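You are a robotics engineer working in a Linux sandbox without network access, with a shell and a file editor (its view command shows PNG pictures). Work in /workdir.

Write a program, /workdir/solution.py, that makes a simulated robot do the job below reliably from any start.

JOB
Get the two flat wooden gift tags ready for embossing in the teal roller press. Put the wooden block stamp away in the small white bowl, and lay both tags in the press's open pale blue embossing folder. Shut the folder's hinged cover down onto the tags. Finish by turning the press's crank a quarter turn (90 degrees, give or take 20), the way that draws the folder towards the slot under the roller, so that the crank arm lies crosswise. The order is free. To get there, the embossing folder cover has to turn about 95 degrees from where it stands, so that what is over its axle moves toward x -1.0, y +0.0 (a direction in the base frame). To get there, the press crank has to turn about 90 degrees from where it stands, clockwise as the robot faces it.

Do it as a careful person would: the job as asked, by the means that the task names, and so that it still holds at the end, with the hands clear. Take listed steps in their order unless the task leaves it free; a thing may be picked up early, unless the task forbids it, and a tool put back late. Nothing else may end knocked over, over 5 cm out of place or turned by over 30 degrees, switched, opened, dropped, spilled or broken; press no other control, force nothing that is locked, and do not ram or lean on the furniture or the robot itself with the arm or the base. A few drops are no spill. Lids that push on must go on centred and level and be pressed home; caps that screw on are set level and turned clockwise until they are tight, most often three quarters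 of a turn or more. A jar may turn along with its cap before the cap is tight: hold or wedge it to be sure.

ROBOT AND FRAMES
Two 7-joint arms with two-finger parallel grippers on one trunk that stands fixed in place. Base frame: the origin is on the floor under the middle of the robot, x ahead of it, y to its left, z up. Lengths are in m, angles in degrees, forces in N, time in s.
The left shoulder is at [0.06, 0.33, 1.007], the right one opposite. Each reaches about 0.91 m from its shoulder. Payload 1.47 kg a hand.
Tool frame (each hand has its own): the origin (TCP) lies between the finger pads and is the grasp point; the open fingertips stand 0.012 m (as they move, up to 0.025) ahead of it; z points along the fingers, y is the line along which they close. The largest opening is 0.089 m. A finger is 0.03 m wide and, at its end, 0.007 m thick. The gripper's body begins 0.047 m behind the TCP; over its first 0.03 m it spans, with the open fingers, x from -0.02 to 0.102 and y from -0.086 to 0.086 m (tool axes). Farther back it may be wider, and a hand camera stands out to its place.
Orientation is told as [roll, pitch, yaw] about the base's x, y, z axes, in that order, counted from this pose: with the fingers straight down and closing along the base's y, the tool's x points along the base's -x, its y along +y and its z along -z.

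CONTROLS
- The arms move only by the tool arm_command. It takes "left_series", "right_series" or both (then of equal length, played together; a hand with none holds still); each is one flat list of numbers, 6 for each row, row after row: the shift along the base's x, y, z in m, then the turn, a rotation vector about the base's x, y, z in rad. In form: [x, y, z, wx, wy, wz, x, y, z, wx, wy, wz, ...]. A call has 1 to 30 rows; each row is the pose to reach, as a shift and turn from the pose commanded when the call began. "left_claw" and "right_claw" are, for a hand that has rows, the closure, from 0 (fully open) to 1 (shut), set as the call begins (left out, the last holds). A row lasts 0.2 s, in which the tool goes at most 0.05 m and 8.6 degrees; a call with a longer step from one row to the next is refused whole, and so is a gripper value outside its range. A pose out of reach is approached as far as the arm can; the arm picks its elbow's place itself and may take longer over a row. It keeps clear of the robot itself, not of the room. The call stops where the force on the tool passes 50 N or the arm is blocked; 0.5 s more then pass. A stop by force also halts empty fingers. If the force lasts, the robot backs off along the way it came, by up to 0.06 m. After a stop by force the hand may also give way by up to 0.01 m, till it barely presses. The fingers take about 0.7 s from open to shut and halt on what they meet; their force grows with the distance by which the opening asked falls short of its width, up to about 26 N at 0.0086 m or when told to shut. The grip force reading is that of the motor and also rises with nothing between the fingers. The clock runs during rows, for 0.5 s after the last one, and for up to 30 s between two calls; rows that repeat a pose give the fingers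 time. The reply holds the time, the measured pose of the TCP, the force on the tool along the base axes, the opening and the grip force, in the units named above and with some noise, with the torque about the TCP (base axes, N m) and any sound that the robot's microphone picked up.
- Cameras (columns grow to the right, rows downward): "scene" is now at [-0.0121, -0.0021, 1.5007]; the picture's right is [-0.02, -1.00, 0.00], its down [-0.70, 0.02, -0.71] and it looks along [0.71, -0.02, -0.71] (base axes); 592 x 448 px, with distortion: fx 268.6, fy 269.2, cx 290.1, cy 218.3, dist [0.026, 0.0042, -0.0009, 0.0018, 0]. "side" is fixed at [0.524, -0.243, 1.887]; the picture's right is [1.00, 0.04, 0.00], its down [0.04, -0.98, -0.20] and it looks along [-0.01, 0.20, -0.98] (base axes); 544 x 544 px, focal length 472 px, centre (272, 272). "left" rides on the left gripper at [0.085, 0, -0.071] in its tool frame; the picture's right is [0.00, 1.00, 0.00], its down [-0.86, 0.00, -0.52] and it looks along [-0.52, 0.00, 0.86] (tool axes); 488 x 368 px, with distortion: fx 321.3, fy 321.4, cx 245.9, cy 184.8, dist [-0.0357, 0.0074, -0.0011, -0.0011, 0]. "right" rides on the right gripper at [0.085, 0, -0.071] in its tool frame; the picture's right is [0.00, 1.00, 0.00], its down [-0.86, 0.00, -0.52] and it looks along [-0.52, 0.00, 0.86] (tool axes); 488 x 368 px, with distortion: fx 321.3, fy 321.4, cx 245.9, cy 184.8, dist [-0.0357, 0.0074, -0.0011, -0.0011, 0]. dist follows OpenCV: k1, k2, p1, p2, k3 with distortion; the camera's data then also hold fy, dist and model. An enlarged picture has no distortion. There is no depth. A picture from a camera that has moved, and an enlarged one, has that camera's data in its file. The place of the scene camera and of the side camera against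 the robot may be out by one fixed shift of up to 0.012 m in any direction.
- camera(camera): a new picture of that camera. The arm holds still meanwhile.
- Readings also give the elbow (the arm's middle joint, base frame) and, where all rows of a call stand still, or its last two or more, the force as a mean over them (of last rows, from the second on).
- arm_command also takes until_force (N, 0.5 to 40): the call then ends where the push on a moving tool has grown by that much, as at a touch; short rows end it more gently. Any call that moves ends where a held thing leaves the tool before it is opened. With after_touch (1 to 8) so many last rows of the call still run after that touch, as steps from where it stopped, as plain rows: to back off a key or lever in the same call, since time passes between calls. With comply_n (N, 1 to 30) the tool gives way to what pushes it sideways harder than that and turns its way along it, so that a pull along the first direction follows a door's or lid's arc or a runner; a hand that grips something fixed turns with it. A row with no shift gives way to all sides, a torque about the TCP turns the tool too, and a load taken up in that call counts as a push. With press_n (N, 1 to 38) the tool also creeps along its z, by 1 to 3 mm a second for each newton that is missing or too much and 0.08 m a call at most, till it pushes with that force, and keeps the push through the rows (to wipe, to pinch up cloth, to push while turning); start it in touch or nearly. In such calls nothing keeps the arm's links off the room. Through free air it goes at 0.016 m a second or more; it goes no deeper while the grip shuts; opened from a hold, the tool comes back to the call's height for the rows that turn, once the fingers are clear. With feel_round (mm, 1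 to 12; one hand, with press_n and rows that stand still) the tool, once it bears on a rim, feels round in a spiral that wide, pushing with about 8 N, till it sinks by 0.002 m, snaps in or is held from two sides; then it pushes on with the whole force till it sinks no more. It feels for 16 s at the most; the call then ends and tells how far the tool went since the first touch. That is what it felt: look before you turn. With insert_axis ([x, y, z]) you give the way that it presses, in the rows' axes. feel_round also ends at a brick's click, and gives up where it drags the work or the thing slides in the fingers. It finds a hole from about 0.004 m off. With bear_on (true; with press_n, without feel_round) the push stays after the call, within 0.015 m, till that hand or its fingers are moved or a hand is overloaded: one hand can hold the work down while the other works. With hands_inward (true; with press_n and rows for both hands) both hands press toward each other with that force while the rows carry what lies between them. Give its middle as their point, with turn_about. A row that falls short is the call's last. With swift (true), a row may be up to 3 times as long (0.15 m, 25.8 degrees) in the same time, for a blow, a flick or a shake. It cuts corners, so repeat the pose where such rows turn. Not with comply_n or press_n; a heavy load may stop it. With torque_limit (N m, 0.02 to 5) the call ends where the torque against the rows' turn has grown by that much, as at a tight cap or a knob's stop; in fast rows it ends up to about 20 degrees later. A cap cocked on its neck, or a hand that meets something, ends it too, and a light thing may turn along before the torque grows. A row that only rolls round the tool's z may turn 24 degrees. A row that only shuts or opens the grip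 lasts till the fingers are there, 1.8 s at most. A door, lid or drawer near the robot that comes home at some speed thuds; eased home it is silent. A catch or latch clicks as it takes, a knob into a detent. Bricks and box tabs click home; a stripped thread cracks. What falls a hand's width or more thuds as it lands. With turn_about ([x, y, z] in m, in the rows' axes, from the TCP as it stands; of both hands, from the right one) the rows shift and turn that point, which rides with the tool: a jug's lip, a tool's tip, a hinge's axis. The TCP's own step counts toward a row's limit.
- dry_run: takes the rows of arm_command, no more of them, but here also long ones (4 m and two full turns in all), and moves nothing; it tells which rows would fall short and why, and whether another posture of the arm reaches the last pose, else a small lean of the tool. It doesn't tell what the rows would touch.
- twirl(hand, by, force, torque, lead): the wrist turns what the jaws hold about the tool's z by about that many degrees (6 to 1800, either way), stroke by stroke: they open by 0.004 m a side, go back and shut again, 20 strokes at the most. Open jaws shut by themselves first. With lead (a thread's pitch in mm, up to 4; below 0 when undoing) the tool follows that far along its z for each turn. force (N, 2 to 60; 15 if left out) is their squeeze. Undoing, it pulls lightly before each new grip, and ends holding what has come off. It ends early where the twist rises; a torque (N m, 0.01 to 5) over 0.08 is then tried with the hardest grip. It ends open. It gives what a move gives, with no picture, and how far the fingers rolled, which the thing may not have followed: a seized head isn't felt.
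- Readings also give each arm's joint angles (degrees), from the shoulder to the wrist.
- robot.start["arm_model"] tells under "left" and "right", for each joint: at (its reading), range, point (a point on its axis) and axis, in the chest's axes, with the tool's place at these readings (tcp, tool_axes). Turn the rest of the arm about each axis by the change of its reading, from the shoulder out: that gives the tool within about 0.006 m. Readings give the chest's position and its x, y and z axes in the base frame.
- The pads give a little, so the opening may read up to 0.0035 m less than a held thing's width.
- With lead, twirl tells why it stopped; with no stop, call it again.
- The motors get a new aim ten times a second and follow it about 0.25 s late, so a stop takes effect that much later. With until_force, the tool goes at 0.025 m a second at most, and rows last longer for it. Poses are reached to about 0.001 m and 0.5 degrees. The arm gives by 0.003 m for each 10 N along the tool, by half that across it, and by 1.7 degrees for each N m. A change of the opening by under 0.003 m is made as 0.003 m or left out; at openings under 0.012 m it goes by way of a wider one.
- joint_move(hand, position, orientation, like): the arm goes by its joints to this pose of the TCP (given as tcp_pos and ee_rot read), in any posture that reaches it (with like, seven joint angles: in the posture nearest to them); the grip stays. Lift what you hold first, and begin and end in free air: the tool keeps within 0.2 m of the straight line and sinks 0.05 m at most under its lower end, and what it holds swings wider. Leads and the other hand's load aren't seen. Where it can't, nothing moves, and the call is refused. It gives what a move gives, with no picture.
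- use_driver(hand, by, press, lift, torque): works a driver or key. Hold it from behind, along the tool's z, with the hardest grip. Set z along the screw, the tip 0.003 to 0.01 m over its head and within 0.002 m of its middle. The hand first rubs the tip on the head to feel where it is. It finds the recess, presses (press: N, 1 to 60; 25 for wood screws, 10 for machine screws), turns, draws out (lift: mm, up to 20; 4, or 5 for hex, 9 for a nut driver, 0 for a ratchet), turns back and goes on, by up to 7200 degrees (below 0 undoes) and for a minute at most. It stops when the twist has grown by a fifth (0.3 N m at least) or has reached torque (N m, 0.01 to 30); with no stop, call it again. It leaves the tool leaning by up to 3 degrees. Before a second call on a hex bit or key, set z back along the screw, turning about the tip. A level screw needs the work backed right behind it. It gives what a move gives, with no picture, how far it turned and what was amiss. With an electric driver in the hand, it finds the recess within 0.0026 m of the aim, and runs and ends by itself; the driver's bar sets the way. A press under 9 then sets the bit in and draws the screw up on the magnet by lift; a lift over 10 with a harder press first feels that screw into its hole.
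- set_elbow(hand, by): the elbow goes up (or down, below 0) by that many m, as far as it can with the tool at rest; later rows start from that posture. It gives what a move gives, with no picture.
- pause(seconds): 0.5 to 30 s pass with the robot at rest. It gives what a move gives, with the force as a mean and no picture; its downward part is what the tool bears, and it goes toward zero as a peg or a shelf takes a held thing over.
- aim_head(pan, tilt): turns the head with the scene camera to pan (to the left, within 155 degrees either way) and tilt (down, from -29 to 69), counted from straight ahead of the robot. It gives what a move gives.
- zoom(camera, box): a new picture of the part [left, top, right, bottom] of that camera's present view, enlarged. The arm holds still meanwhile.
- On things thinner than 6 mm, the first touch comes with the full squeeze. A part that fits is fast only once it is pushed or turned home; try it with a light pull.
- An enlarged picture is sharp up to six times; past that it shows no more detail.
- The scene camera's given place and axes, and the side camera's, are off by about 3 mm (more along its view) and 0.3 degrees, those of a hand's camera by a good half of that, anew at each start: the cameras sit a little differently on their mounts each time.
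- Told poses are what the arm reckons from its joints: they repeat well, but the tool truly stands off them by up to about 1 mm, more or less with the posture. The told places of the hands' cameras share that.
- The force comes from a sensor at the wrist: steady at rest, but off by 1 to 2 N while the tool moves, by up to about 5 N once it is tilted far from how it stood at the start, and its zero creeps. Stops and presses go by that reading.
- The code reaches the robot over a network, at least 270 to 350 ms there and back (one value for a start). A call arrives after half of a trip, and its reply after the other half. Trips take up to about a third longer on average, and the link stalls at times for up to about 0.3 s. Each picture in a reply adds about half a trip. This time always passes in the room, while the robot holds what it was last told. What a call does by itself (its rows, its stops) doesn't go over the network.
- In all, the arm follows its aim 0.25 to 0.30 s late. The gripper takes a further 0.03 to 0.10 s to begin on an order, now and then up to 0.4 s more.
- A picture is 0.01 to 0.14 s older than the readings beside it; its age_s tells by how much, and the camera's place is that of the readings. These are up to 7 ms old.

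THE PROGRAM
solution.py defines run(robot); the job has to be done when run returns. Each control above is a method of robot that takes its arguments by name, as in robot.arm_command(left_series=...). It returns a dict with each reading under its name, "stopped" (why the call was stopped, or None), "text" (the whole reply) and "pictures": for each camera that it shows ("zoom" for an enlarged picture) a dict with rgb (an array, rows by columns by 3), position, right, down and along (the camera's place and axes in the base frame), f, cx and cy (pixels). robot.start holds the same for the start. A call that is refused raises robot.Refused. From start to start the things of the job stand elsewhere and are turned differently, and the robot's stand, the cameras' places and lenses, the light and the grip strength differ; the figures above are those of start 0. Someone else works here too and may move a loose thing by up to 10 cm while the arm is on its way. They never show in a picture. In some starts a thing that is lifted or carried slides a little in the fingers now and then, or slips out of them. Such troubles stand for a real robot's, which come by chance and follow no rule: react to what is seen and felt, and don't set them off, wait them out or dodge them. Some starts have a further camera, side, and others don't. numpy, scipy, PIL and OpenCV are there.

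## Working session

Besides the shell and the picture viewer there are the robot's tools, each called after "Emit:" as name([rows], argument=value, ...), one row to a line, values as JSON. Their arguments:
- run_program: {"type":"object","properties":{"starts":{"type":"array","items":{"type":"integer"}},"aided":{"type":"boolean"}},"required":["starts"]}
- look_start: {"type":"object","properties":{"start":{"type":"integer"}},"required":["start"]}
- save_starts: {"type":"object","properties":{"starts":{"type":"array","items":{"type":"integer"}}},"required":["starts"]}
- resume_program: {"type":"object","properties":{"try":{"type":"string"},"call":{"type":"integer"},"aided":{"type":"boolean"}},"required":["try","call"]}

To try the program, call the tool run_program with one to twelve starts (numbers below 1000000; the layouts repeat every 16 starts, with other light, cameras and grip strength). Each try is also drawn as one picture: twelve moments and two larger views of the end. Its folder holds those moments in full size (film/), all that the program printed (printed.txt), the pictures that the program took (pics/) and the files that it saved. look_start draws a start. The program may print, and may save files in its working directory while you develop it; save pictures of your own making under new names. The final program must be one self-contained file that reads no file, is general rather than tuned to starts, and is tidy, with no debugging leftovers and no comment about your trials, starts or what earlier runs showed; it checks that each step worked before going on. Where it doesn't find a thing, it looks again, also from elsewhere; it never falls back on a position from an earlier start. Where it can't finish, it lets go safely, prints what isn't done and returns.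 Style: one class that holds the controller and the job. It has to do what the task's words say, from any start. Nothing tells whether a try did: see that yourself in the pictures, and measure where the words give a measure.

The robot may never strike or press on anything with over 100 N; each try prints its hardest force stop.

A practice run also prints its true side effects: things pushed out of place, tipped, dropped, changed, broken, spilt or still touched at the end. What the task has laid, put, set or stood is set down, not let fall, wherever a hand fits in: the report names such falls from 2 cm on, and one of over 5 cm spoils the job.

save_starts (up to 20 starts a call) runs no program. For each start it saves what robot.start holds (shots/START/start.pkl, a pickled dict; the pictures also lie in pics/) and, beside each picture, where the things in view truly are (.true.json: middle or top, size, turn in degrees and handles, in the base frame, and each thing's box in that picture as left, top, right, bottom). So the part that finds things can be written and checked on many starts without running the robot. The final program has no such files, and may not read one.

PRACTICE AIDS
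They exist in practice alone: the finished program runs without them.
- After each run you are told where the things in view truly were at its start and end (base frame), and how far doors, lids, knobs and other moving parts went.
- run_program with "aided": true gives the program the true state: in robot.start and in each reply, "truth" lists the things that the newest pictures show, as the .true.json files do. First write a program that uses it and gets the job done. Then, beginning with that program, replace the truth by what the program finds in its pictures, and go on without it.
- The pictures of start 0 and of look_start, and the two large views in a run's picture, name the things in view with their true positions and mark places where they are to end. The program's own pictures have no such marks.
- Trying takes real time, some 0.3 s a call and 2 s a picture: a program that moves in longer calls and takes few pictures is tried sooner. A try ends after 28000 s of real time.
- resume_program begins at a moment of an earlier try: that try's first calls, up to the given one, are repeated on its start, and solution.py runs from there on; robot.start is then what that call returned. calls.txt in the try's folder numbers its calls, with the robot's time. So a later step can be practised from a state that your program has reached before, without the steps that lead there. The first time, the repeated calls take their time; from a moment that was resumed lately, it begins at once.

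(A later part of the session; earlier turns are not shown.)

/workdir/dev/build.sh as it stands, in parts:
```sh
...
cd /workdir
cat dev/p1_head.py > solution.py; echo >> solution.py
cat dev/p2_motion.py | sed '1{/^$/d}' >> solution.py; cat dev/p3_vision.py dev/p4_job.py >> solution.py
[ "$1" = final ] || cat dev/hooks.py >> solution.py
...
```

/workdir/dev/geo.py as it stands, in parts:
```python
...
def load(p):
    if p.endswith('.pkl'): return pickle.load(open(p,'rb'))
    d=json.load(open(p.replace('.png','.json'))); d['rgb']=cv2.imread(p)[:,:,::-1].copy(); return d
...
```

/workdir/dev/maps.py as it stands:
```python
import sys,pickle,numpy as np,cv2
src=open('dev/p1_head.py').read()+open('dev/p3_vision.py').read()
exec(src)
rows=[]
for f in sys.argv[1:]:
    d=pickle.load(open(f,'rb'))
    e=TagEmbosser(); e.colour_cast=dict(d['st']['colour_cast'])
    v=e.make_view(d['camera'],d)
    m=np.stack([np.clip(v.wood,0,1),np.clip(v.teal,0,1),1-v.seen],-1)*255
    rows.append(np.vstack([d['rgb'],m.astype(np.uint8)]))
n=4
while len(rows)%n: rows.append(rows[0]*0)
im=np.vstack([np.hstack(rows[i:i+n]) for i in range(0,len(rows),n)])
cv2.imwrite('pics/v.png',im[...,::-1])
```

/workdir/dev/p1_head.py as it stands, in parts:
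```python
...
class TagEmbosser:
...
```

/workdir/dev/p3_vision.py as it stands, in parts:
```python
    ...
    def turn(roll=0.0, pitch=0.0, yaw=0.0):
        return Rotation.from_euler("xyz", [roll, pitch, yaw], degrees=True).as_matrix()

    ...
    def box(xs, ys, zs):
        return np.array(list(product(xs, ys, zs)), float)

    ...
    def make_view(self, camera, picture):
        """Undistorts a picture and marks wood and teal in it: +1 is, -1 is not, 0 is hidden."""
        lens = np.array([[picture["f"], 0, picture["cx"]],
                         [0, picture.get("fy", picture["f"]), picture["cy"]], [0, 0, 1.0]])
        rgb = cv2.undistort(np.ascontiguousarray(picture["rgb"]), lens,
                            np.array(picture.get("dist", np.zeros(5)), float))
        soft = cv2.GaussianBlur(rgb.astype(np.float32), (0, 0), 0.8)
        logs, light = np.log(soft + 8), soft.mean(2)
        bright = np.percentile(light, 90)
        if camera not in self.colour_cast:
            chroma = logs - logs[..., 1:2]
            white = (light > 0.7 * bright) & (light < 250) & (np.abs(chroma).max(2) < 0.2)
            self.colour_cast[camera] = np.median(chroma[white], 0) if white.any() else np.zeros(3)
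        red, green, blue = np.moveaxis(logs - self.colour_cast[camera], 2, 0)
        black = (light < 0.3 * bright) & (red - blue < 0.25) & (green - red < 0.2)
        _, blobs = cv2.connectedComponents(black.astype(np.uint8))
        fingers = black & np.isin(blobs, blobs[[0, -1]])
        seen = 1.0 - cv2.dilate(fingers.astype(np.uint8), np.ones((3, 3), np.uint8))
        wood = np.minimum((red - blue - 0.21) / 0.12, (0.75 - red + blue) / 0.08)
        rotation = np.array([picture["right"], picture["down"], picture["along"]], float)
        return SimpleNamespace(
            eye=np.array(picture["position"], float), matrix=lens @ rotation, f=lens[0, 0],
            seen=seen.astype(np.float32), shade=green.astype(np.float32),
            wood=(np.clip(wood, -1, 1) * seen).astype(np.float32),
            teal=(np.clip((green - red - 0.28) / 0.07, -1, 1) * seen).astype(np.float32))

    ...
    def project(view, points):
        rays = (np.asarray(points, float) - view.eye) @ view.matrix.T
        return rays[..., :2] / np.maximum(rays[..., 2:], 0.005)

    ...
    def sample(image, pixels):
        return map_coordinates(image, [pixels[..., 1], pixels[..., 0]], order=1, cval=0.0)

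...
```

```bash
cd /workdir; cut -c1-210 runs/007_start0/log.txt | head -135
```

```text
fit_press [[view], [0.5907, 0.1438, 0.76, 0.0]] -> [[0.6, 0.146, 0.76, -1.559], 0.4399] cpu0.0
fit_press [[view], [1.2831, -0.0995, 0.76, -30.0]] -> [[1.4191, -0.1777, 0.76, -92.7748], -0.9465] cpu0.0
fit_press [[view], [0.6118, 0.145, 0.76, 0.0]] -> [[0.6105, 0.149, 0.76, -0.3835], 0.6937] cpu0.0
fit_press [[view], [0.463, 0.1936, 0.76, -40.0]] -> [[0.4761, 0.1936, 0.76, -40.8967], 0.4363] cpu0.0
fit_press [[view], [0.6159, 0.1499, 0.76, 0.0]] -> [[0.6119, 0.1497, 0.76, 0.2792], 0.8897] cpu0.0
fit_press [[view], [0.8783, -0.0146, 0.76, -30.0]] -> [[1.2555, -0.2324, 0.76, -112.0148], 0.0000] cpu0.0
fit_press [[view], [0.6096, 0.1536, 0.76, 0.0]] -> [[0.606, 0.1497, 0.76, -0.1849], 0.6142] cpu0.0
fit_press [[view], [0.5316, 0.142, 0.76, 10.0]] -> [[0.6059, 0.1495, 0.76, -0.3019], 0.6132] cpu0.0
    #1 3.0 r n9 [0.3795, -0.3807, 1.1297] [0.0, 0.0, -45.1] F [0.3, 0.2, 0.3] op 0.0887 J [38, -35, -31, 116, -17, 95, -124] 
    #2 5.3 l n7 [0.5119, 0.1393, 1.0292] [0.0, 12.1, 5.1] F [-0.3, -0.1, 0.6] op 0.0887 J [43, 13, -27, 90, 10, 89, -159] 
  #3 pic 1 left wood[0.598, 0.035, 0.819] y-90.0 t0 bead[0.635, -0.44, 0.776] y100.0 t0 plyw[0.474, -0.276, 0.761] y121.0 t0 plyw[0.597, -0.171, 0.761] y161.0 t0 cover=95.0 crank=0.0
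fit_press [[view], [0.6119, 0.1497, 0.76, 0.2792]] -> [[0.616, 0.1497, 0.76, 0.4046], 0.7637] cpu0.0
    #4 8.2 l n8 [0.4046, 0.2782, 1.0506] [-12.1, -0.1, 25.6] F [-0.4, 0.4, -0.1] op 0.0887 J [36, -35, -26, 133, -5, 70, -139] 
  #5 pic 2 left wood[0.598, 0.035, 0.819] y-90.0 t0 bead[0.635, -0.44, 0.776] y100.0 t0 plyw[0.474, -0.276, 0.761] y121.0 t0 plyw[0.597, -0.171, 0.761] y161.0 t0 cover=95.0 crank=0.0
fit_press [[view, view], [0.616, 0.1497, 0.76, 0.4046]] -> [[0.6116, 0.1494, 0.7626, 0.4188], 0.7393] cpu0.1
fit_press [[view], [0.6116, 0.1494, 0.7626, 0.4188]] -> [[0.6107, 0.149, 0.7626, 0.134], 0.7384] cpu0.0
measure_press [] -> True press=[0.6116, 0.1494, 0.7626, 0.4188] watch_bias=[-0.0009, -0.0004, 0.0, -0.2848] cpu0.1
  #6 pic 3 left wood[0.598, 0.035, 0.819] y-90.0 t0 bead[0.635, -0.44, 0.776] y100.0 t0 plyw[0.474, -0.276, 0.761] y121.0 t0 plyw[0.597, -0.171, 0.761] y161.0 t0 cover=95.0 crank=0.0
fit_press [[view], [0.6107, 0.149, 0.7626, 0.134]] -> [[0.6106, 0.1489, 0.7626, 0.1283], 0.7398] cpu0.0
check_press [] -> None cpu0.0
    #7 13.1 r n14 [0.5828, 0.0241, 0.9862] [0.0, 0.0, -12.2] F [0.2, 0.2, 0.1] op 0.0887 J [49, 35, -24, 67, 13, 79, -140] 
  #8 pic 4 right wood[0.598, 0.035, 0.819] y-90.0 t0 bead[0.635, -0.44, 0.776] y100.0 t0 plyw[0.474, -0.276, 0.761] y121.0 t0 plyw[0.597, -0.171, 0.761] y161.0 t0 cover=95.0 crank=0.0
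see_bowl [view] -> None cpu0.1
    #9 16.6 r n8 [0.5693, -0.1995, 1.0088] [0.2, 15.1, -29.4] F [0.3, -0.1, -0.1] op 0.0887 J [34, 22, -30, 83, 19, 90, -148] 
  #10 pic 5 right wood[0.598, 0.035, 0.819] y-90.0 t0 bead[0.635, -0.44, 0.776] y100.0 t0 plyw[0.474, -0.276, 0.761] y121.0 t0 plyw[0.597, -0.171, 0.761] y161.0 t0 cover=95.0 crank=0.0
see_bowl [view] -> None cpu0.1
    #11 20.0 r n7 [0.5859, -0.3941, 1.0078] [-0.2, 14.9, -50.7] F [0.3, 0.1, 0.1] op 0.0887 J [18, 24, -38, 81, 22, 92, -150] 
  #12 pic 6 right wood[0.598, 0.035, 0.819] y-90.0 t0 bead[0.635, -0.44, 0.776] y100.0 t0 plyw[0.474, -0.276, 0.761] y121.0 t0 plyw[0.597, -0.171, 0.761] y161.0 t0 cover=95.0 crank=0.0
see_bowl [view] -> [0.6335, -0.4379, 0.7956] cpu0.1
    #13 23.1 r n6 [0.487, -0.2809, 1.0087] [0.2, 14.8, -36.9] F [-0.1, -0.5, 0.1] op 0.0887 J [33, 0, -32, 108, 9, 82, -143] 
  #14 pic 7 right wood[0.598, 0.035, 0.819] y-90.0 t0 bead[0.635, -0.44, 0.776] y100.0 t0 plyw[0.474, -0.276, 0.761] y121.0 t0 plyw[0.597, -0.171, 0.761] y161.0 t0 cover=95.0 crank=0.0
see_bowl [view] -> [0.6333, -0.437, 0.7956] cpu0.1
    #15 26.6 r n7 [0.6569, -0.2015, 1.0048] [-0.2, 0.2, -36.2] F [0.0, 0.2, -0.2] op 0.0887 J [33, 31, -31, 72, 15, 80, -140] 
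  #16 pic 8 right wood[0.598, 0.035, 0.819] y-90.0 t0 bead[0.635, -0.44, 0.776] y100.0 t0 plyw[0.474, -0.276, 0.761] y121.0 t0 plyw[0.597, -0.171, 0.761] y161.0 t0 cover=95.0 crank=0.0
see_bowl [view] -> [0.6349, -0.4338, 0.7956] cpu0.1
    #17 30.9 r n12 [0.5826, -0.5672, 1.0083] [0.1, 15.0, -68.0] F [-0.3, -0.1, -0.3] op 0.0887 J [-4, 36, -40, 64, 30, 99, -151] 
  #18 pic 9 right wood[0.598, 0.035, 0.819] y-90.0 t0 bead[0.635, -0.44, 0.776] y100.0 t0 plyw[0.474, -0.276, 0.761] y121.0 t0 plyw[0.597, -0.171, 0.761] y161.0 t0 cover=95.0 crank=0.0
see_bowl [view] -> [0.6347, -0.4422, 0.7956] cpu0.1
    #19 36.1 r n16 [0.4893, -0.0541, 1.0081] [-0.2, 15.0, -11.0] F [-0.1, -0.2, 0.1] op 0.0887 J [44, 17, -19, 87, 14, 88, -145] 
  #20 pic 10 right wood[0.598, 0.035, 0.819] y-90.0 t0 bead[0.635, -0.44, 0.776] y100.0 t0 plyw[0.474, -0.276, 0.761] y121.0 t0 plyw[0.597, -0.171, 0.761] y161.0 t0 cover=95.0 crank=0.0
see_bowl [view] -> None cpu0.0
    #21 40.3 r n12 [0.6881, -0.3923, 1.0045] [0.1, 0.0, -53.7] F [0.1, -0.1, 0.1] op 0.0887 J [14, 36, -32, 64, 19, 83, -141] 
  #22 pic 11 right wood[0.598, 0.035, 0.819] y-90.0 t0 bead[0.635, -0.44, 0.776] y100.0 t0 plyw[0.474, -0.276, 0.761] y121.0 t0 plyw[0.597, -0.171, 0.761] y161.0 t0 cover=95.0 crank=0.0
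see_bowl [view] -> [0.6363, -0.4379, 0.7956] cpu0.1
    #23 43.8 r n8 [0.4834, -0.4659, 1.0093] [0.1, 14.7, -61.2] F [-0.3, -0.1, 0.0] op 0.0887 J [16, 3, -40, 105, 11, 83, -145] 
  #24 pic 12 right wood[0.598, 0.035, 0.819] y-90.0 t0 bead[0.635, -0.44, 0.776] y100.0 t0 plyw[0.474, -0.276, 0.761] y121.0 t0 plyw[0.597, -0.171, 0.761] y161.0 t0 cover=95.0 crank=0.0
see_bowl [view] -> [0.6295, -0.4398, 0.7956] cpu0.1
survey [] -> True bowl=[0.6295, -0.4398, 0.7956] things=[<stamp [0.5962 0.0345 0.8256] y90 q1.00 h0.019>, <tag [ 0.5964 -0.1718  0.7641] y161 q0.99 h0.003>, <tag [ 0.4747 -0.2752  0.7641] y122 q0.82 h0.003>] cp
free_slot [] -> None cpu0.0
    #25 48.9 r n16 [0.597, 0.035, 0.9232] [0.1, 0.3, -89.9] F [0.1, -0.1, 0.0] op 0.0887 J [47, 39, -20, 70, 13, 72, -62] 
    #26 50.7 r n3 [0.5971, 0.0347, 0.9236] [0.2, 0.4, -89.9] F [0.1, -0.2, -0.2] op 0.0472 J [47, 39, -20, 70, 13, 72, -62] 
    #27 52.2 r n3 [0.5961, 0.0348, 0.9236] [-0.3, -0.1, -89.9] F [0.1, -0.1, -0.1] op 0.0472 J [46, 40, -20, 69, 13, 73, -62] 
  #28 pic 13 right wood[0.598, 0.035, 0.819] y-90.0 t0 bead[0.635, -0.44, 0.776] y100.0 t0 plyw[0.474, -0.276, 0.761] y121.0 t0 plyw[0.597, -0.171, 0.761] y161.0 t0 cover=95.0 crank=0.0
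find_again [<stamp [0.5969 0.0374 0.8256] y90 q0.96 h0.019>] -> 0.0030 cpu0.0
    #29 54.4 r n4 [0.5967, 0.0366, 0.8744] [0.1, -0.2, -90.2] F [0.1, 0.0, -0.1] op 0.0472 J [47, 42, -19, 73, 13, 66, -62] 
  #30 pic 14 right wood[0.598, 0.035, 0.819] y-90.0 t0 bead[0.635, -0.44, 0.776] y100.0 t0 plyw[0.474, -0.276, 0.761] y121.0 t0 plyw[0.597, -0.171, 0.761] y161.0 t0 cover=95.0 crank=0.0
find_again [<stamp [0.5971 0.0388 0.8256] y91 q0.88 h0.019>] -> 0.0020 cpu0.4
approach [<stamp [0.5971 0.0388 0.8256] y91 q0.88 h0.019>] -> {'pose': '[0.5971, 0.0388, 0.8436, 0.0, 0.0, -88.8641]', 'opening': '0.0470', 'width': '0.0310'} cpu0.4
    #31 56.3 r n1 [0.5973, 0.0396, 0.8624] [0.2, 0.2, -88.9] F [-0.1, -0.2, 0.4] op 0.0472 J [46, 43, -18, 74, 13, 64, -63] 
    #32 58.0 r n4 [0.5966, 0.0382, 0.8422] [-0.4, 0.1, -88.9] F [-0.1, -0.2, 0.2] op 0.0472 J [46, 44, -17, 75, 14, 62, -64] 
    #33 59.6 r n3 [0.5966, 0.0383, 0.8427] [-0.3, 0.2, -88.9] F [-0.1, 0.1, 0.1] op 0.032 J [46, 44, -17, 75, 14, 62, -64] 
pick_up [<stamp [0.5971 0.0388 0.8256] y91 q0.88 h0.019>] -> True held=<held c[0.0004 0.     0.0171] w0.0320> cpu0.4
    #34 61.3 r n3 [0.5965, 0.0384, 0.8563] [-0.3, 0.2, -88.9] F [0.2, -0.1, -0.8] op 0.032 J [46, 43, -17, 74, 13, 64, -63] 
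    #35 66.6 r n22 [0.5526, -0.245, 0.8112] [0.1, 0.1, -88.9] F [0.1, 0.2, -0.2] op 0.032 J [35, 20, -26, 120, 13, 41, -91] 
    #36 70.6 r n16 [0.6297, -0.4692, 0.8435] [0.0, 0.1, -88.9] F [-0.1, -0.2, -0.5] op 0.032 J [10, 33, -28, 96, 18, 54, -116] 
carry [[0.6301, -0.4702, 0.8298, 0.0, 0.2, -88.9]] -> True cpu0.2
  #37 pic 15 right wood[0.63, -0.473, 0.82] y-89.0 t0 bead[0.635, -0.44, 0.776] y100.0 t0 plyw[0.474, -0.276, 0.761] y121.0 t0 plyw[0.597, -0.171, 0.761] y161.0 t0 cover=95.1 crank=-0.0
check_load [view] -> None held=<held c[0.0008 0.     0.0171] w0.0320> cpu0.0
see_bowl [view] -> [0.6335, -0.4388, 0.7956] cpu0.0
    #38 72.4 r n2 [0.6344, -0.4393, 0.8444] [0.0, 0.0, -88.8] F [0.4, -0.1, 0.3] op 0.032 J [12, 32, -28, 97, 18, 54, -113] 
    #39 76.7 r n18 [0.6341, -0.44, 0.8009] [0.0, 0.5, -88.9] F [0.0, -0.2, 0.0] op 0.032 J [11, 36, -27, 98, 21, 49, -115] STOP
    #40 78.3 r n3 [0.6342, -0.4401, 0.801] [0.0, 0.5, -88.9] F [-0.1, -0.1, 0.1] op 0.0448 J [11, 36, -27, 98, 21, 49, -115] 
    #41 80.0 r n4 [0.6339, -0.4409, 0.8314] [0.0, 0.5, -88.9] F [0.1, 0.1, -0.1] op 0.0448 J [12, 33, -27, 97, 19, 53, -114] 
set_down [[0.6336, -0.4396, 0.801, 0.0, 0.2, -88.9], 0.0120] -> True cpu0.0
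  #42 pic 16 left wood[0.634, -0.443, 0.778] y-89.0 t0 bead[0.635, -0.441, 0.776] y100.0 t0 plyw[0.474, -0.276, 0.761] y121.0 t0 plyw[0.597, -0.171, 0.761] y161.0 t0 cover=95.1 crank=-0.0
fit_press [[view], [0.6107, 0.149, 0.7626, 0.134]] -> [[0.6105, 0.149, 0.7626, 0.1537], 0.7385] cpu0.0
check_press [] -> None cpu0.0
    #43 84.4 r n15 [0.5825, 0.0243, 0.9866] [0.1, -0.2, -12.4] F [0.0, 0.0, 0.1] op 0.0448 J [39, 33, -7, 68, 4, 78, -135] 
    #44 86.2 r n3 [0.5822, 0.0242, 0.9861] [0.1, -0.2, -12.4] F [-0.2, -0.1, 0.0] op 0.0884 J [39, 33, -7, 68, 4, 78, -135] 
  #45 pic 17 right wood[0.634, -0.443, 0.778] y-89.0 t0 bead[0.635, -0.441, 0.776] y100.0 t0 plyw[0.474, -0.276, 0.761] y121.0 t0 plyw[0.597, -0.171, 0.761] y161.0 t0 cover=95.1 crank=-0.0
see_bowl [view] -> None cpu0.1
    #46 89.7 r n8 [0.5685, -0.1996, 1.0084] [0.1, 15.0, -29.2] F [0.1, -0.3, 0.1] op 0.0884 J [21, 20, -15, 83, 14, 89, -145] 
  #47 pic 18 right wood[0.634, -0.443, 0.778] y-89.0 t0 bead[0.635, -0.441, 0.776] y100.0 t0 plyw[0.474, -0.276, 0.761] y121.0 t0 plyw[0.597, -0.171, 0.761] y161.0 t0 cover=95.1 crank=-0.0
see_bowl [view] -> None cpu0.1
    #48 93.1 r n7 [0.5864, -0.3937, 1.008] [-0.1, 15.2, -50.5] F [-0.1, -0.4, 0.2] op 0.0884 J [5, 22, -22, 81, 16, 90, -146] 
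  #49 pic 19 right wood[0.634, -0.443, 0.778] y-89.0 t0 bead[0.635, -0.441, 0.776] y100.0 t0 plyw[0.474, -0.276, 0.761] y121.0 t0 plyw[0.597, -0.171, 0.761] y161.0 t0 cover=95.1 crank=-0.0
see_bowl [view] -> [0.6332, -0.4385, 0.7956] cpu0.1
    #50 96.3 r n6 [0.4875, -0.2811, 1.0089] [-0.1, 15.0, -37.0] F [-0.3, 0.0, 0.1] op 0.0884 J [16, 0, -15, 108, 9, 83, -143] 
  #51 pic 20 right wood[0.634, -0.443, 0.778] y-89.0 t0 bead[0.635, -0.441, 0.776] y100.0 t0 plyw[0.474, -0.276, 0.761] y121.0 t0 plyw[0.597, -0.171, 0.761] y161.0 t0 cover=95.1 crank=-0.0
see_bowl [view] -> [0.6333, -0.439, 0.7956] cpu0.1
    #52 100.4 r n7 [0.6565, -0.2025, 1.0042] [0.0, 0.1, -35.9] F [-0.2, 0.0, 0.0] op 0.0884 J [22, 28, -14, 73, 7, 79, -136] 
  #53 pic 21 right wood[0.634, -0.443, 0.778] y-89.0 t0 bead[0.635, -0.441, 0.776] y100.0 t0 plyw[0.474, -0.276, 0.761] y121.0 t0 plyw[0.597, -0.171, 0.761] y161.0 t0 cover=95.1 crank=-0.0
see_bowl [view] -> [0.6363, -0.4355, 0.7956] cpu0.1
    #54 105.5 r n12 [0.5831, -0.5651, 1.009] [-0.1, 14.7, -68.2] F [0.1, -0.1, -0.1] op 0.0884 J [-12, 33, -25, 65, 21, 96, -147] 
  #55 pic 22 right wood[0.634, -0.443, 0.778] y-89.0 t0 bead[0.635, -0.441, 0.776] y100.0 t0 plyw[0.474, -0.276, 0.761] y121.0 t0 plyw[0.597, -0.171, 0.761] y161.0 t0 cover=95.1 crank=-0.0
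see_bowl [view] -> [0.6346, -0.451, 0.7956] cpu0.1
    #56 111.3 r n15 [0.4893, -0.0562, 1.0079] [0.2, 15.0, -11.2] F [0.1, 0.1, -0.2] op 0.0884 J [29, 16, -2, 88, 10, 87, -142] 
  #57 pic 23 right wood[0.634, -0.443, 0.778] y-89.0 t0 bead[0.635, -0.441, 0.776] y100.0 t0 plyw[0.474, -0.276, 0.761] y121.0 t0 plyw[0.597, -0.171, 0.761] y161.0 t0 cover=95.1 crank=-0.0
see_bowl [view] -> None cpu0.0
    #58 116.4 r n12 [0.6869, -0.3901, 1.0047] [0.1, 0.2, -53.8] F [0.0, 0.0, 0.1] op 0.0884 J [6, 34, -19, 64, 10, 82, -137] 
  #59 pic 24 right wood[0.634, -0.443, 0.778] y-89.0 t0 bead[0.635, -0.441, 0.776] y100.0 t0 plyw[0.474, -0.276, 0.761] y121.0 t0 plyw[0.597, -0.171, 0.761] y161.0 t0 cover=95.1 crank=-0.0
see_bowl [view] -> [0.6353, -0.4385, 0.7956] cpu0.1
    #60 119.8 r n8 [0.4844, -0.4669, 1.008] [-0.1, 14.9, -61.0] F [0.3, 0.1, 0.1] op 0.0884 J [0, 3, -23, 104, 10, 83, -144] 
  #61 pic 25 right wood[0.634, -0.443, 0.778] y-89.0 t0 bead[0.635, -0.441, 0.776] y100.0 t0 plyw[0.474, -0.276, 0.761] y121.0 t0 plyw[0.597, -0.171, 0.761] y161.0 t0 cover=95.1 crank=-0.0
see_bowl [view] -> [0.6325, -0.4404, 0.7956] cpu0.1
survey [] -> True bowl=[0.6325, -0.4404, 0.7956] things=[<tag [ 0.5964 -0.1718  0.7641] y161 q0.99 h0.003>, <stamp [ 0.6323 -0.4452  0.7836] y92 q1.00 h0.019>, <tag [ 0.4735 -0.2765  0.7641] y122 q0.82 h0.003>]
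free_slot [] -> [-0.008, -0.093, 0.046] cpu0.0
    #62 124.8 r n11 [0.5965, -0.1722, 0.8613] [0.0, 0.0, -19.4] F [0.3, 0.0, -0.2] op 0.0884 J [21, 23, -6, 104, 3, 52, -146] 
    #63 126.5 r n3 [0.5965, -0.1721, 0.8613] [0.0, 0.0, -19.4] F [-0.1, 0.0, -0.2] op 0.0724 J [21, 23, -6, 104, 3, 52, -146] 
    #64 128.0 r n3 [0.5964, -0.1721, 0.8613] [0.0, 0.0, -18.9] F [0.4, 0.0, -0.2] op 0.0724 J [21, 23, -6, 104, 3, 52, -146] 
  #65 pic 26 right wood[0.634, -0.443, 0.778] y-89.0 t0 bead[0.635, -0.441, 0.776] y100.0 t0 plyw[0.474, -0.276, 0.761] y121.0 t0 plyw[0.597, -0.171, 0.761] y161.0 t0 cover=95.1 crank=-0.0
find_again [<tag [ 0.5968 -0.1717  0.7641] y160 q0.97 h0.003>] -> 0.0007 cpu0.0
    #66 130.2 r n4 [0.5969, -0.1713, 0.7957] [0.0, 0.0, -19.4] F [0.2, 0.2, 0.4] op 0.0724 J [21, 29, -5, 106, 3, 44, -146] 
  #67 pic 27 right wood[0.634, -0.443, 0.778] y-89.0 t0 bead[0.635, -0.441, 0.776] y100.0 t0 plyw[0.474, -0.276, 0.761] y121.0 t0 plyw[0.597, -0.171, 0.761] y161.0 t0 cover=95.1 crank=-0.0
find_again [<tag [ 0.5965 -0.1716  0.7641] y162 q0.78 h0.003>] -> 0.0009 cpu0.2
approach [<tag [ 0.5965 -0.1716  0.7641] y162 q0.78 h0.003>] -> {'pose': '[0.5965, -0.1716, 0.781, 0.0, 0.0, -18.3342]', 'opening': '0.0720', 'width': '0.0560'} cpu0.3
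    #68 132.3 r n1 [0.5962, -0.1716, 0.7893] [0.0, -0.1, -18.3] F [0.1, 0.1, 0.2] op 0.0724 J [20, 30, -4, 106, 3, 42, -147] 
    #69 134.7 r n8 [0.5964, -0.1712, 0.7783] [0.1, -0.1, -18.3] F [0.6, 0.0, 0.5] op 0.0724 J [22, 31, -6, 106, 4, 41, -148] STOP
    #70 135.8 r n1 [0.596, -0.1725, 0.7815] [0.0, -0.1, -18.3] F [0.4, -0.1, -0.2] op 0.0724 J [22, 31, -6, 107, 4, 42, -148] 
    #71 137.4 r n3 [0.597, -0.1721, 0.7826] [0.1, -0.1, -18.3] F [0.9, 0.2, 2.0] op 0.056 J [21, 31, -6, 106, 4, 42, -148] 
pick_up [<tag [ 0.5965 -0.1716  0.7641] y162 q0.78 h0.003>] -> True held=<held c[0.0007 0.     0.0185] w0.0560> cpu0.3
free_slot [] -> [-0.008, -0.093, 0.046] cpu0.0
plan_laying [[-0.008, -0.093, 0.046]] -> [0.6049, 0.0553, 0.8301, 3.0, 0.0, 0.4188] cpu0.0
    #72 139.1 r n3 [0.5969, -0.1723, 0.798] [0.0, 0.0, -18.3] F [0.2, 0.0, 0.1] op 0.056 J [21, 29, -6, 106, 4, 44, -148] 
    #73 143.4 r n17 [0.605, 0.0555, 0.846] [2.8, -0.1, 0.3] F [0.1, 0.2, -0.1] op 0.056 J [33, 45, 2, 72, 0, 61, -146] 
carry [[0.6049, 0.0553, 0.8301, 3.0, 0.0, 0.4188]] -> True cpu0.2
  #74 pic 28 right wood[0.634, -0.443, 0.778] y-89.0 t0 bead[0.635, -0.441, 0.776] y100.0 t0 plyw[0.474, -0.276, 0.761] y121.0 t0 plyw[0.606, 0.056, 0.825] y-179.0 t3 cover=95.1 crank=-0.0
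check_load [view] -> None held=<held c[0.0007 0.     0.0185] w0.0560> cpu0.0
plan_laying [[-0.008, -0.093, 0.046]] -> [0.6049, 0.0553, 0.8301, 3.0, 0.0, 0.4188] cpu0.0
    #75 144.9 r n1 [0.6049, 0.0554, 0.8463] [2.9, -0.1, 0.3] F [0.0, 0.1, 0.0] op 0.056 J [33, 44, 2, 72, 0, 61, -146] 
    #76 147.4 r n9 [0.6044, 0.0554, 0.8303] [3.3, 0.0, 0.3] F [0.4, -0.1, 0.7] op 0.056 J [32, 45, 2, 73, 1, 58, -146] STOP
    #77 149.1 r n3 [0.6045, 0.0555, 0.8303] [3.3, 0.5, 0.3] F [0.2, -0.1, 0.2] op 0.0641 J [32, 46, 2, 72, 1, 59, -146] 
    #78 150.7 r n4 [0.6048, 0.055, 0.8606] [3.3, 0.5, 0.3] F [0.1, 0.3, -0.1] op 0.0641 J [32, 44, 3, 71, 0, 63, -146] 
set_down [[0.6049, 0.0553, 0.8301, 3.0, 0.0, 0.4188], 0.0080] -> True cpu0.0
  #79 pic 29 left wood[0.634, -0.443, 0.778] y-89.0 t0 bead[0.635, -0.441, 0.776] y100.0 t0 plyw[0.474, -0.276, 0.761] y121.0 t0 plyw[0.605, 0.056, 0.807] y-179.0 t0 cover=95.1 crank=0.0
```

```bash
cd /workdir; grep -n -E "find_again|approach" runs/007_start0/log.txt | sed -n 7,16p | cut -c1-150; grep -B1 "find_again" runs/007_start0/log.txt | grep pic | cut -c1-24 | sed -n 5,9p;  python3 dev/maps.py runs/007_start0/v{07,14,26,27}.pkl $(grep -B1 "find_again" runs/007_start0/log.txt | grep pic | sed -n 5,6p | awk '{printf "runs/007_start0/v%02d.pkl ",$3}') runs/007_start0/v{15,28}.pkl
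```

```text
172:find_again [<tag [ 0.4749 -0.2754  0.7641] y122 q0.81 h0.003>] -> None cpu0.3
173:approach [<tag [ 0.4749 -0.2754  0.7641] y122 q0.81 h0.003>] -> None cpu0.3
212:find_again [<tag [ 0.4737 -0.2765  0.7641] y122 q0.82 h0.003>] -> None cpu0.3
213:approach [<tag [ 0.4737 -0.2765  0.7641] y122 q0.82 h0.003>] -> None cpu0.3
252:find_again [<tag [ 0.4733 -0.2762  0.7641] y122 q0.81 h0.003>] -> 0.0003 cpu0.3
255:find_again [<tag [ 0.4733 -0.2762  0.7641] y122 q0.81 h0.003>] -> None cpu0.2
256:approach [<tag [ 0.4733 -0.2762  0.7641] y122 q0.81 h0.003>] -> None cpu0.5
295:find_again [<tag [ 0.4735 -0.2763  0.7641] y122 q0.83 h0.003>] -> None cpu0.3
296:approach [<tag [ 0.4735 -0.2763  0.7641] y122 q0.83 h0.003>] -> None cpu0.3
335:find_again [<tag [ 0.4734 -0.2764  0.7641] y122 q0.79 h0.003>] -> 0.0006 cpu0.3
  #102 pic 39 right wood
  #126 pic 50 right wood
  #150 pic 61 right wood
  #152 pic 62 right wood
  #176 pic 73 right wood
```

View /workdir/pics/v.png

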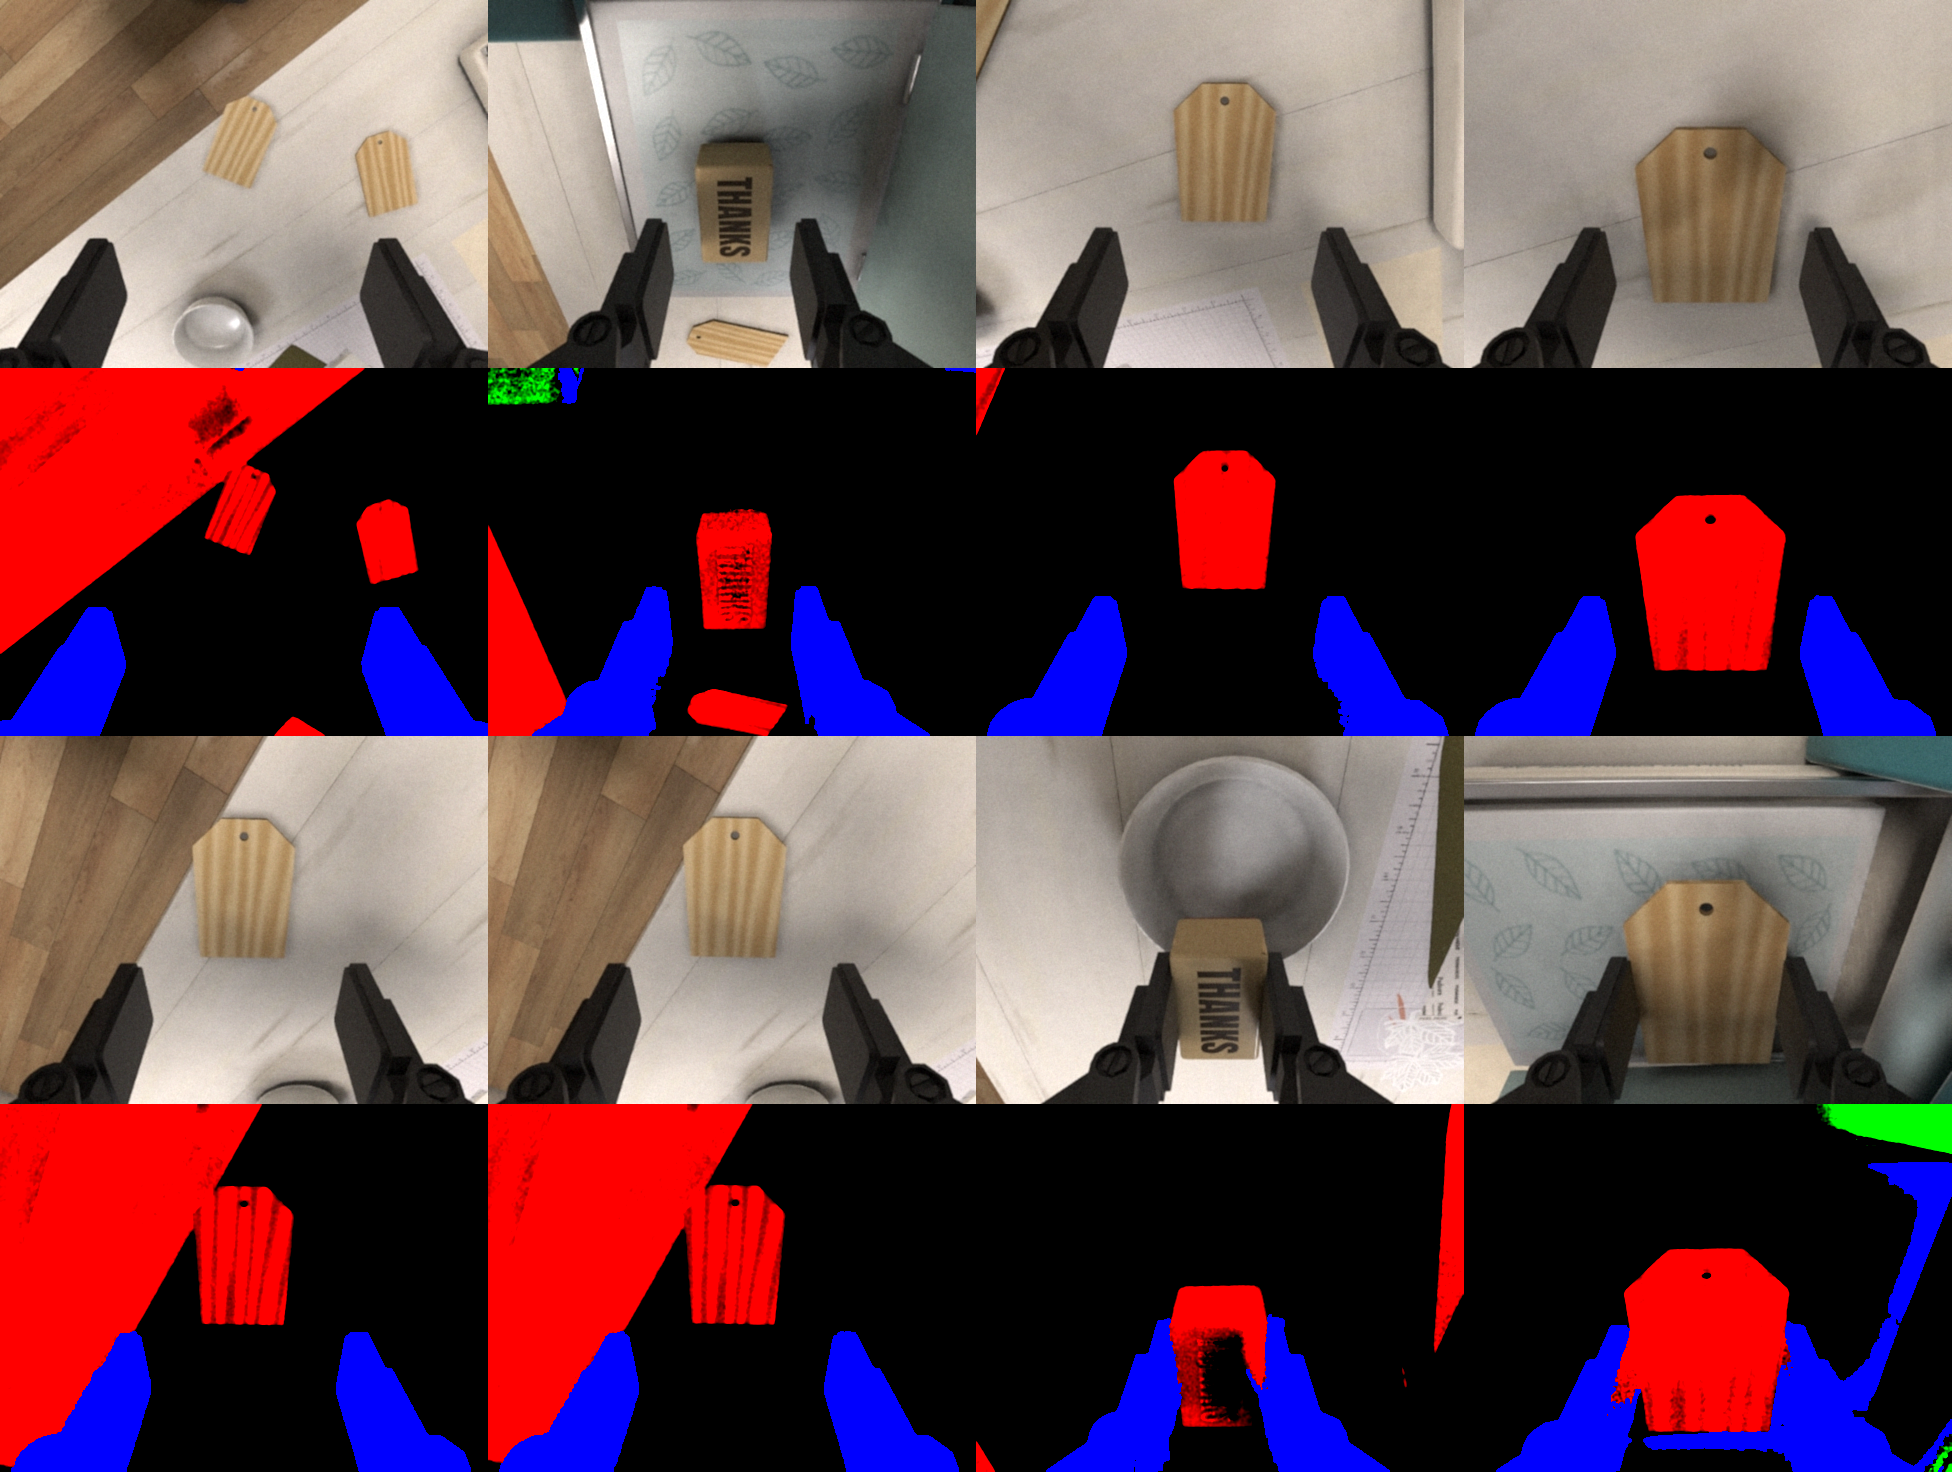

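```bash
cd /workdir; cat > dev/chroma.py <<'EOF'
import sys,pickle,glob,json
src=open('dev/p1_head.py').read()+open('dev/p3_vision.py').read().replace("eye=np.array(picture","rb=red-blue,rg=red-green,eye=np.array(picture")
exec(src)
np.set_printoptions(precision=2,suppress=True,linewidth=200)
def stats(e,v,c,yaw,hx,hy,z):
    P=e.box(np.linspace(-hx,hx,15),np.linspace(-hy,hy,15),[0])@e.turn(yaw=yaw).T+[c[0],c[1],z]
    px=e.project(v,P); ok=e.sample(v.seen,px)>.99
    if ok.mean()<.9: return None
    rb=e.sample(v.rb,px)[ok]; rg=e.sample(v.rg,px)[ok]
    return np.r_[np.percentile(rb,[10,50,90]),np.median(rg)]
for run,ids in (('007_start0',(4,5,13,14,15,26,27,28)),('007_start3',range(4,30,2))):
  for i in ids:
    d=pickle.load(open(f'runs/{run}/v{i:02d}.pkl','rb'))
    if d['camera']!='right': continue
    e=TagEmbosser(); e.colour_cast=d['st']['colour_cast']; v=e.make_view(d['camera'],d); P=d['st']['press']
    o=f'{run} {i}'
    for t in d['truth']:
        if t['name'][:4] in('wood','plyw'):
            r=stats(e,v,t['centre'],t['yaw'],t['size'][0]*.4,t['size'][1]*.4,t['foot_top_z'][1])
            if r is not None: o+=f" {t['name'][:4]}{r}"
    for n,c,z in (('table',(-.03,-.23),.76),('floor',(-.25,-.4),.76),('fold',(-.045,-.175),.806),('cream',(.14,-.24),.76)):
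        r=stats(e,v,P[:2]+c,0,.01,.01,z)
        if r is not None: o+=f" {n}{r[[1,3]]}"
    print(o)
EOF
python3 dev/chroma.py; grep -v -E '^ +#' runs/007_start3/log.txt | grep -v -E "^fit_press|see_bowl.*None|check_press"| cut -c1-200
```

```text
007_start0 4 wood[0.33 0.35 0.51 0.11] plyw[0.35 0.4  0.47 0.13] table[0.01 0.  ] fold[-0.11 -0.08] cream[0.1  0.03]
007_start0 5 plyw[0.31 0.37 0.44 0.12] plyw[0.36 0.41 0.48 0.14] table[0.01 0.  ] fold[-0.11 -0.07]
007_start0 13 wood[0.32 0.36 0.45 0.11] plyw[0.34 0.4  0.45 0.13] table[-0.08 -0.05] floor[0.38 0.15] fold[-0.11 -0.08] cream[-0.11 -0.12]
007_start0 14 wood[0.28 0.32 0.37 0.11] plyw[0.33 0.39 0.45 0.13] table[-0.12 -0.08] cream[-0.13 -0.13]
007_start0 15 wood[0.12 0.23 0.33 0.08]
007_start0 26 plyw[0.35 0.43 0.5  0.15] table[0.01 0.  ]
007_start0 27 plyw[0.33 0.42 0.51 0.15]
007_start0 28 plyw[0.33 0.42 0.51 0.15]
007_start3 4 wood[0.22 0.29 0.33 0.08] plyw[0.32 0.37 0.43 0.12] plyw[0.36 0.42 0.5  0.14] table[ 0.01 -0.  ] fold[-0.11 -0.08] cream[0.11 0.03]
007_start3 6 wood[0.34 0.36 0.47 0.11] plyw[0.34 0.38 0.43 0.12] table[-0.06 -0.03] fold[-0.1  -0.07] cream[-0.1  -0.12]
007_start3 8 wood[0.27 0.32 0.47 0.11]
007_start3 10 plyw[0.33 0.37 0.44 0.12] plyw[0.36 0.42 0.5  0.14] table[0.01 0.  ] fold[-0.11 -0.08] cream[0.11 0.03]
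007_start3 12 wood[0.31 0.34 0.38 0.1 ]
007_start3 14 plyw[0.32 0.4  0.47 0.13] cream[0.12 0.03]
007_start3 16 plyw[0.34 0.39 0.45 0.13] plyw[0.38 0.43 0.5  0.15] table[0.03 0.01] floor[0.42 0.19] fold[-0.11 -0.07] cream[0.12 0.03]
007_start3 18 wood[0.33 0.35 0.45 0.11]
007_start3 20 plyw[0.33 0.42 0.48 0.14] table[ 0.02 -0.  ]
007_start3 24 wood[0.34 0.36 0.46 0.12] plyw[0.32 0.38 0.45 0.12] table[0.01 0.  ] fold[-0.11 -0.07]
007_start3 26 wood[0.32 0.35 0.4  0.11] plyw[0.32 0.38 0.44 0.12] table[0.01 0.  ] floor[0.25 0.12]
007_start3 28
measure_press [] -> True press=[0.6578, 0.2, 0.7597, 0.1407] watch_bias=[-0.0002, -0.0013, 0.0, -0.3239] cpu0.1
see_bowl [view] -> [0.5516, -0.363, 0.7927] cpu0.1
survey [] -> True bowl=[0.5516, -0.363, 0.7927] things=[<tag [ 0.5863 -0.0716  0.7612] y295 q1.00 h0.003>, <tag [ 0.6806 -0.0904  0.7612] y0 q1.00 h0.003>, <stamp [0.6455 0.0859 0.8227] y90 q0.99 h0.0
free_slot [] -> None cpu0.0
find_again [<stamp [0.6482 0.0857 0.8227] y90 q1.00 h0.019>] -> 0.0028 cpu0.0
find_again [<stamp [0.6486 0.0852 0.8227] y90 q0.88 h0.019>] -> 0.0008 cpu0.4
approach [<stamp [0.6486 0.0852 0.8227] y90 q0.88 h0.019>] -> {'pose': '[0.6486, 0.0819, 0.8426, 0.0, 8.0, -90.245]', 'opening': '0.0470', 'width': '0.0310'} cpu0.4
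pick_up [<stamp [0.6486 0.0852 0.8227] y90 q0.88 h0.019>] -> True held=<held c[0.0007 0.     0.0188] w0.0320> cpu0.4
carry [[0.5515, -0.3962, 0.8284, 0.0, 7.8, -90.1]] -> True cpu0.2
check_load [view] -> None held=<held c[0.0049 0.     0.0188] w0.0320> cpu0.0
see_bowl [view] -> [0.5525, -0.3662, 0.7927] cpu0.0
set_down [[0.5525, -0.3737, 0.7998, 0.0, 7.8, -90.1], 0.0120] -> True cpu0.0
see_bowl [view] -> [0.5494, -0.3668, 0.7927] cpu0.1
see_bowl [view] -> [0.5529, -0.3639, 0.7927] cpu0.1
see_bowl [view] -> [0.5524, -0.3676, 0.7927] cpu0.1
see_bowl [view] -> [0.549, -0.3649, 0.7927] cpu0.1
survey [] -> True bowl=[0.549, -0.3649, 0.7927] things=[<tag [ 0.5863 -0.0718  0.7612] y295 q1.00 h0.003>, <tag [ 0.6801 -0.0914  0.7612] y-0 q1.00 h0.003>, <stamp [ 0.5533 -0.3692  0.7807] y90 q0.97 
free_slot [] -> [-0.008, -0.093, 0.046] cpu0.0
find_again [<tag [ 0.5873 -0.0705  0.7612] y295 q1.00 h0.003>] -> 0.0017 cpu0.0
find_again [<tag [ 0.5876 -0.0703  0.7612] y295 q1.00 h0.003>] -> 0.0004 cpu0.0
approach [<tag [ 0.5876 -0.0703  0.7612] y295 q1.00 h0.003>] -> {'pose': '[0.5825, -0.0594, 0.7781, 0.0, 0.0, -64.8518]', 'opening': '0.0720', 'width': '0.0560'} cpu0.1
pick_up [<tag [ 0.5876 -0.0703  0.7612] y295 q1.00 h0.003>] -> True held=<held c[-0.012   0.      0.0207] w0.0560> cpu0.1
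free_slot [] -> [-0.008, -0.093, 0.046] cpu0.0
plan_laying [[-0.008, -0.093, 0.046]] -> [0.636, 0.107, 0.8313, 0.0, -6.0, 0.1407] cpu0.0
carry [[0.636, 0.107, 0.8313, 0.0, -6.0, 0.1407]] -> True cpu0.2
check_load [view] -> None held=<held c[-0.0124  0.      0.0205] w0.0560> cpu0.0
plan_laying [[-0.008, -0.093, 0.046]] -> [0.6356, 0.107, 0.8318, 0.0, -6.0, 0.1407] cpu0.0
set_down [[0.6356, 0.107, 0.8318, 0.0, -6.0, 0.1407], 0.0080] -> True cpu0.0
see_bowl [view] -> [0.5505, -0.3676, 0.7927] cpu0.1
see_bowl [view] -> [0.5531, -0.3642, 0.7927] cpu0.1
see_bowl [view] -> [0.5525, -0.3663, 0.7927] cpu0.1
see_bowl [view] -> [0.5495, -0.3652, 0.7927] cpu0.1
survey [] -> True bowl=[0.5495, -0.3652, 0.7927] things=[<tag [0.6513 0.1076 0.8072] y0 q1.00 h0.003>, <tag [ 0.6797 -0.0912  0.7612] y-0 q1.00 h0.003>, <stamp [ 0.5532 -0.369   0.7807] y90 q0.97 h0.0
free_slot [] -> [-0.008, -0.164, 0.046] cpu0.0
find_again [<tag [ 0.6804 -0.0901  0.7612] y0 q1.00 h0.003>] -> 0.0014 cpu0.0
find_again [<tag [ 0.6803 -0.0902  0.7612] y0 q1.00 h0.003>] -> 0.0003 cpu0.0
approach [<tag [ 0.6803 -0.0902  0.7612] y0 q1.00 h0.003>] -> {'pose': '[0.6803, -0.0902, 0.7781, 0.0, 0.0, -179.6747]', 'opening': '0.0720', 'width': '0.0560'} cpu0.1
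pick_up [<tag [ 0.6803 -0.0902  0.7612] y0 q1.00 h0.003>] -> True held=<held c[-0.0003  0.      0.0206] w0.0560> cpu0.1
free_slot [] -> [-0.008, -0.164, 0.046] cpu0.0
plan_laying [[-0.008, -0.164, 0.046]] -> [0.6499, 0.036, 0.8281, 0.0, 0.0, 0.1407] cpu0.0
carry [[0.6499, 0.036, 0.8281, 0.0, 0.0, 0.1407]] -> False cpu0.3
see_bowl [view] -> [0.55, -0.3672, 0.7927] cpu0.1
see_bowl [view] -> [0.5541, -0.3644, 0.7927] cpu0.1
see_bowl [view] -> [0.5522, -0.3676, 0.7927] cpu0.1
survey [] -> True bowl=[0.5522, -0.3676, 0.7927] things=[<tag [0.6511 0.1075 0.8072] y-0 q1.00 h0.003>, <tag [ 0.6686 -0.0863  0.7612] y94 q1.00 h0.003>, <stamp [ 0.5534 -0.3716  0.7807] y89 q0.88 h0.
free_slot [] -> [-0.008, -0.164, 0.046] cpu0.0
find_again [<tag [ 0.6697 -0.0847  0.7612] y94 q1.00 h0.003>] -> 0.0021 cpu0.0
find_again [<tag [ 0.6695 -0.0847  0.7612] y94 q1.00 h0.003>] -> 0.0002 cpu0.0
approach [<tag [ 0.6695 -0.0847  0.7612] y94 q1.00 h0.003>] -> {'pose': '[0.6695, -0.0847, 0.7781, 0.0, 0.0, -86.2183]', 'opening': '0.0720', 'width': '0.0560'} cpu0.1
pick_up [<tag [ 0.6695 -0.0847  0.7612] y94 q1.00 h0.003>] -> True held=<held c[-0.0002  0.      0.0206] w0.0560> cpu0.1
free_slot [] -> [-0.008, -0.164, 0.046] cpu0.0
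plan_laying [[-0.008, -0.164, 0.046]] -> [0.6501, 0.036, 0.8279, 0.0, 0.0, 0.1407] cpu0.0
carry [[0.6501, 0.036, 0.8279, 0.0, 0.0, 0.1407]] -> True cpu0.2
check_load [view] -> None held=<held c[-0.0016  0.      0.0205] w0.0560> cpu0.0
plan_laying [[-0.008, -0.164, 0.046]] -> [0.6487, 0.036, 0.8292, 0.0, 0.0, 0.1407] cpu0.0
set_down [[0.6487, 0.036, 0.8292, 0.0, 0.0, 0.1407], 0.0080] -> True cpu0.0
see_bowl [view] -> [0.5503, -0.367, 0.7927] cpu0.1
see_bowl [view] -> [0.554, -0.3643, 0.7927] cpu0.1
see_bowl [view] -> [0.5524, -0.3671, 0.7927] cpu0.1
see_bowl [view] -> [0.5492, -0.3651, 0.7927] cpu0.1
survey [] -> True bowl=[0.5492, -0.3651, 0.7927] things=[<tag [0.6515 0.1075 0.8072] y-0 q1.00 h0.003>, <tag [0.6502 0.0367 0.8072] y180 q1.00 h0.003>, <stamp [ 0.5535 -0.369   0.7807] y90 q0.93 h0.01
read_angle [view, cover] -> None cpu0.0
reset_arm [right] -> None cpu0.0
read_angle [view, cover] -> 4.0000 cpu0.0
Traceback (most recent call last):
  File "solution.py", line 970, in run
    try: d.run()
         ~~~~~^^
  File "solution.py", line 914, in run
    steps[0][1]()
    ~~~~~~~~~~~^^
  File "solution.py", line 890, in turn_crank
    self.travel("left", self.within_reach("left", self.press_pose(self.WATCH_POSES[0])))
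    ~~~~~~~~~~~^^^^^^^^^^^^^^^^^^^^^^^^^^^^^^^^^^^^^^^^^^^^^^^^^^^^^^^^^^^^^^^^^^^^^^^^^
  File "solution.py", line 215, in travel
    if not self.move(hand, *self.route(hand, goal)):
                            ~~~~~~~~~~^^^^^^^^^^^^
  File "solution.py", line 204, in route
    needed = min(0.02, *(self.headroom(pose, shape, 0.012) - 0.002 for pose in (start, goal)))
  File "solution.py", line 204, in <genexpr>
    needed = min(0.02, *(self.headroom(pose, shape, 0.012) - 0.002 for pose in (start, goal)))
                         ~~~~~~~~~~~~~^^^^^^^^^^^^^^^^^^^^
  File "solution.py", line 199, in headroom
    return (points[:, 2] - self.terrain(points, margin, spare)).min()
                           ~~~~~~~~~~~~^^^^^^^^^^^^^^^^^^^^^^^
  File "solution.py", line 182, in terrain
    for x0, x1, y0, y1, top in self.PRESS_BLOCKS + self.COVER_BLOCKS * (self.cover > 20):
                                                   ~~~~~~~~~~~~~~~~~~^~~~~~~~~~~~~~~~~~~
TypeError: can't multiply sequence by non-int of type 'numpy.bool'
```

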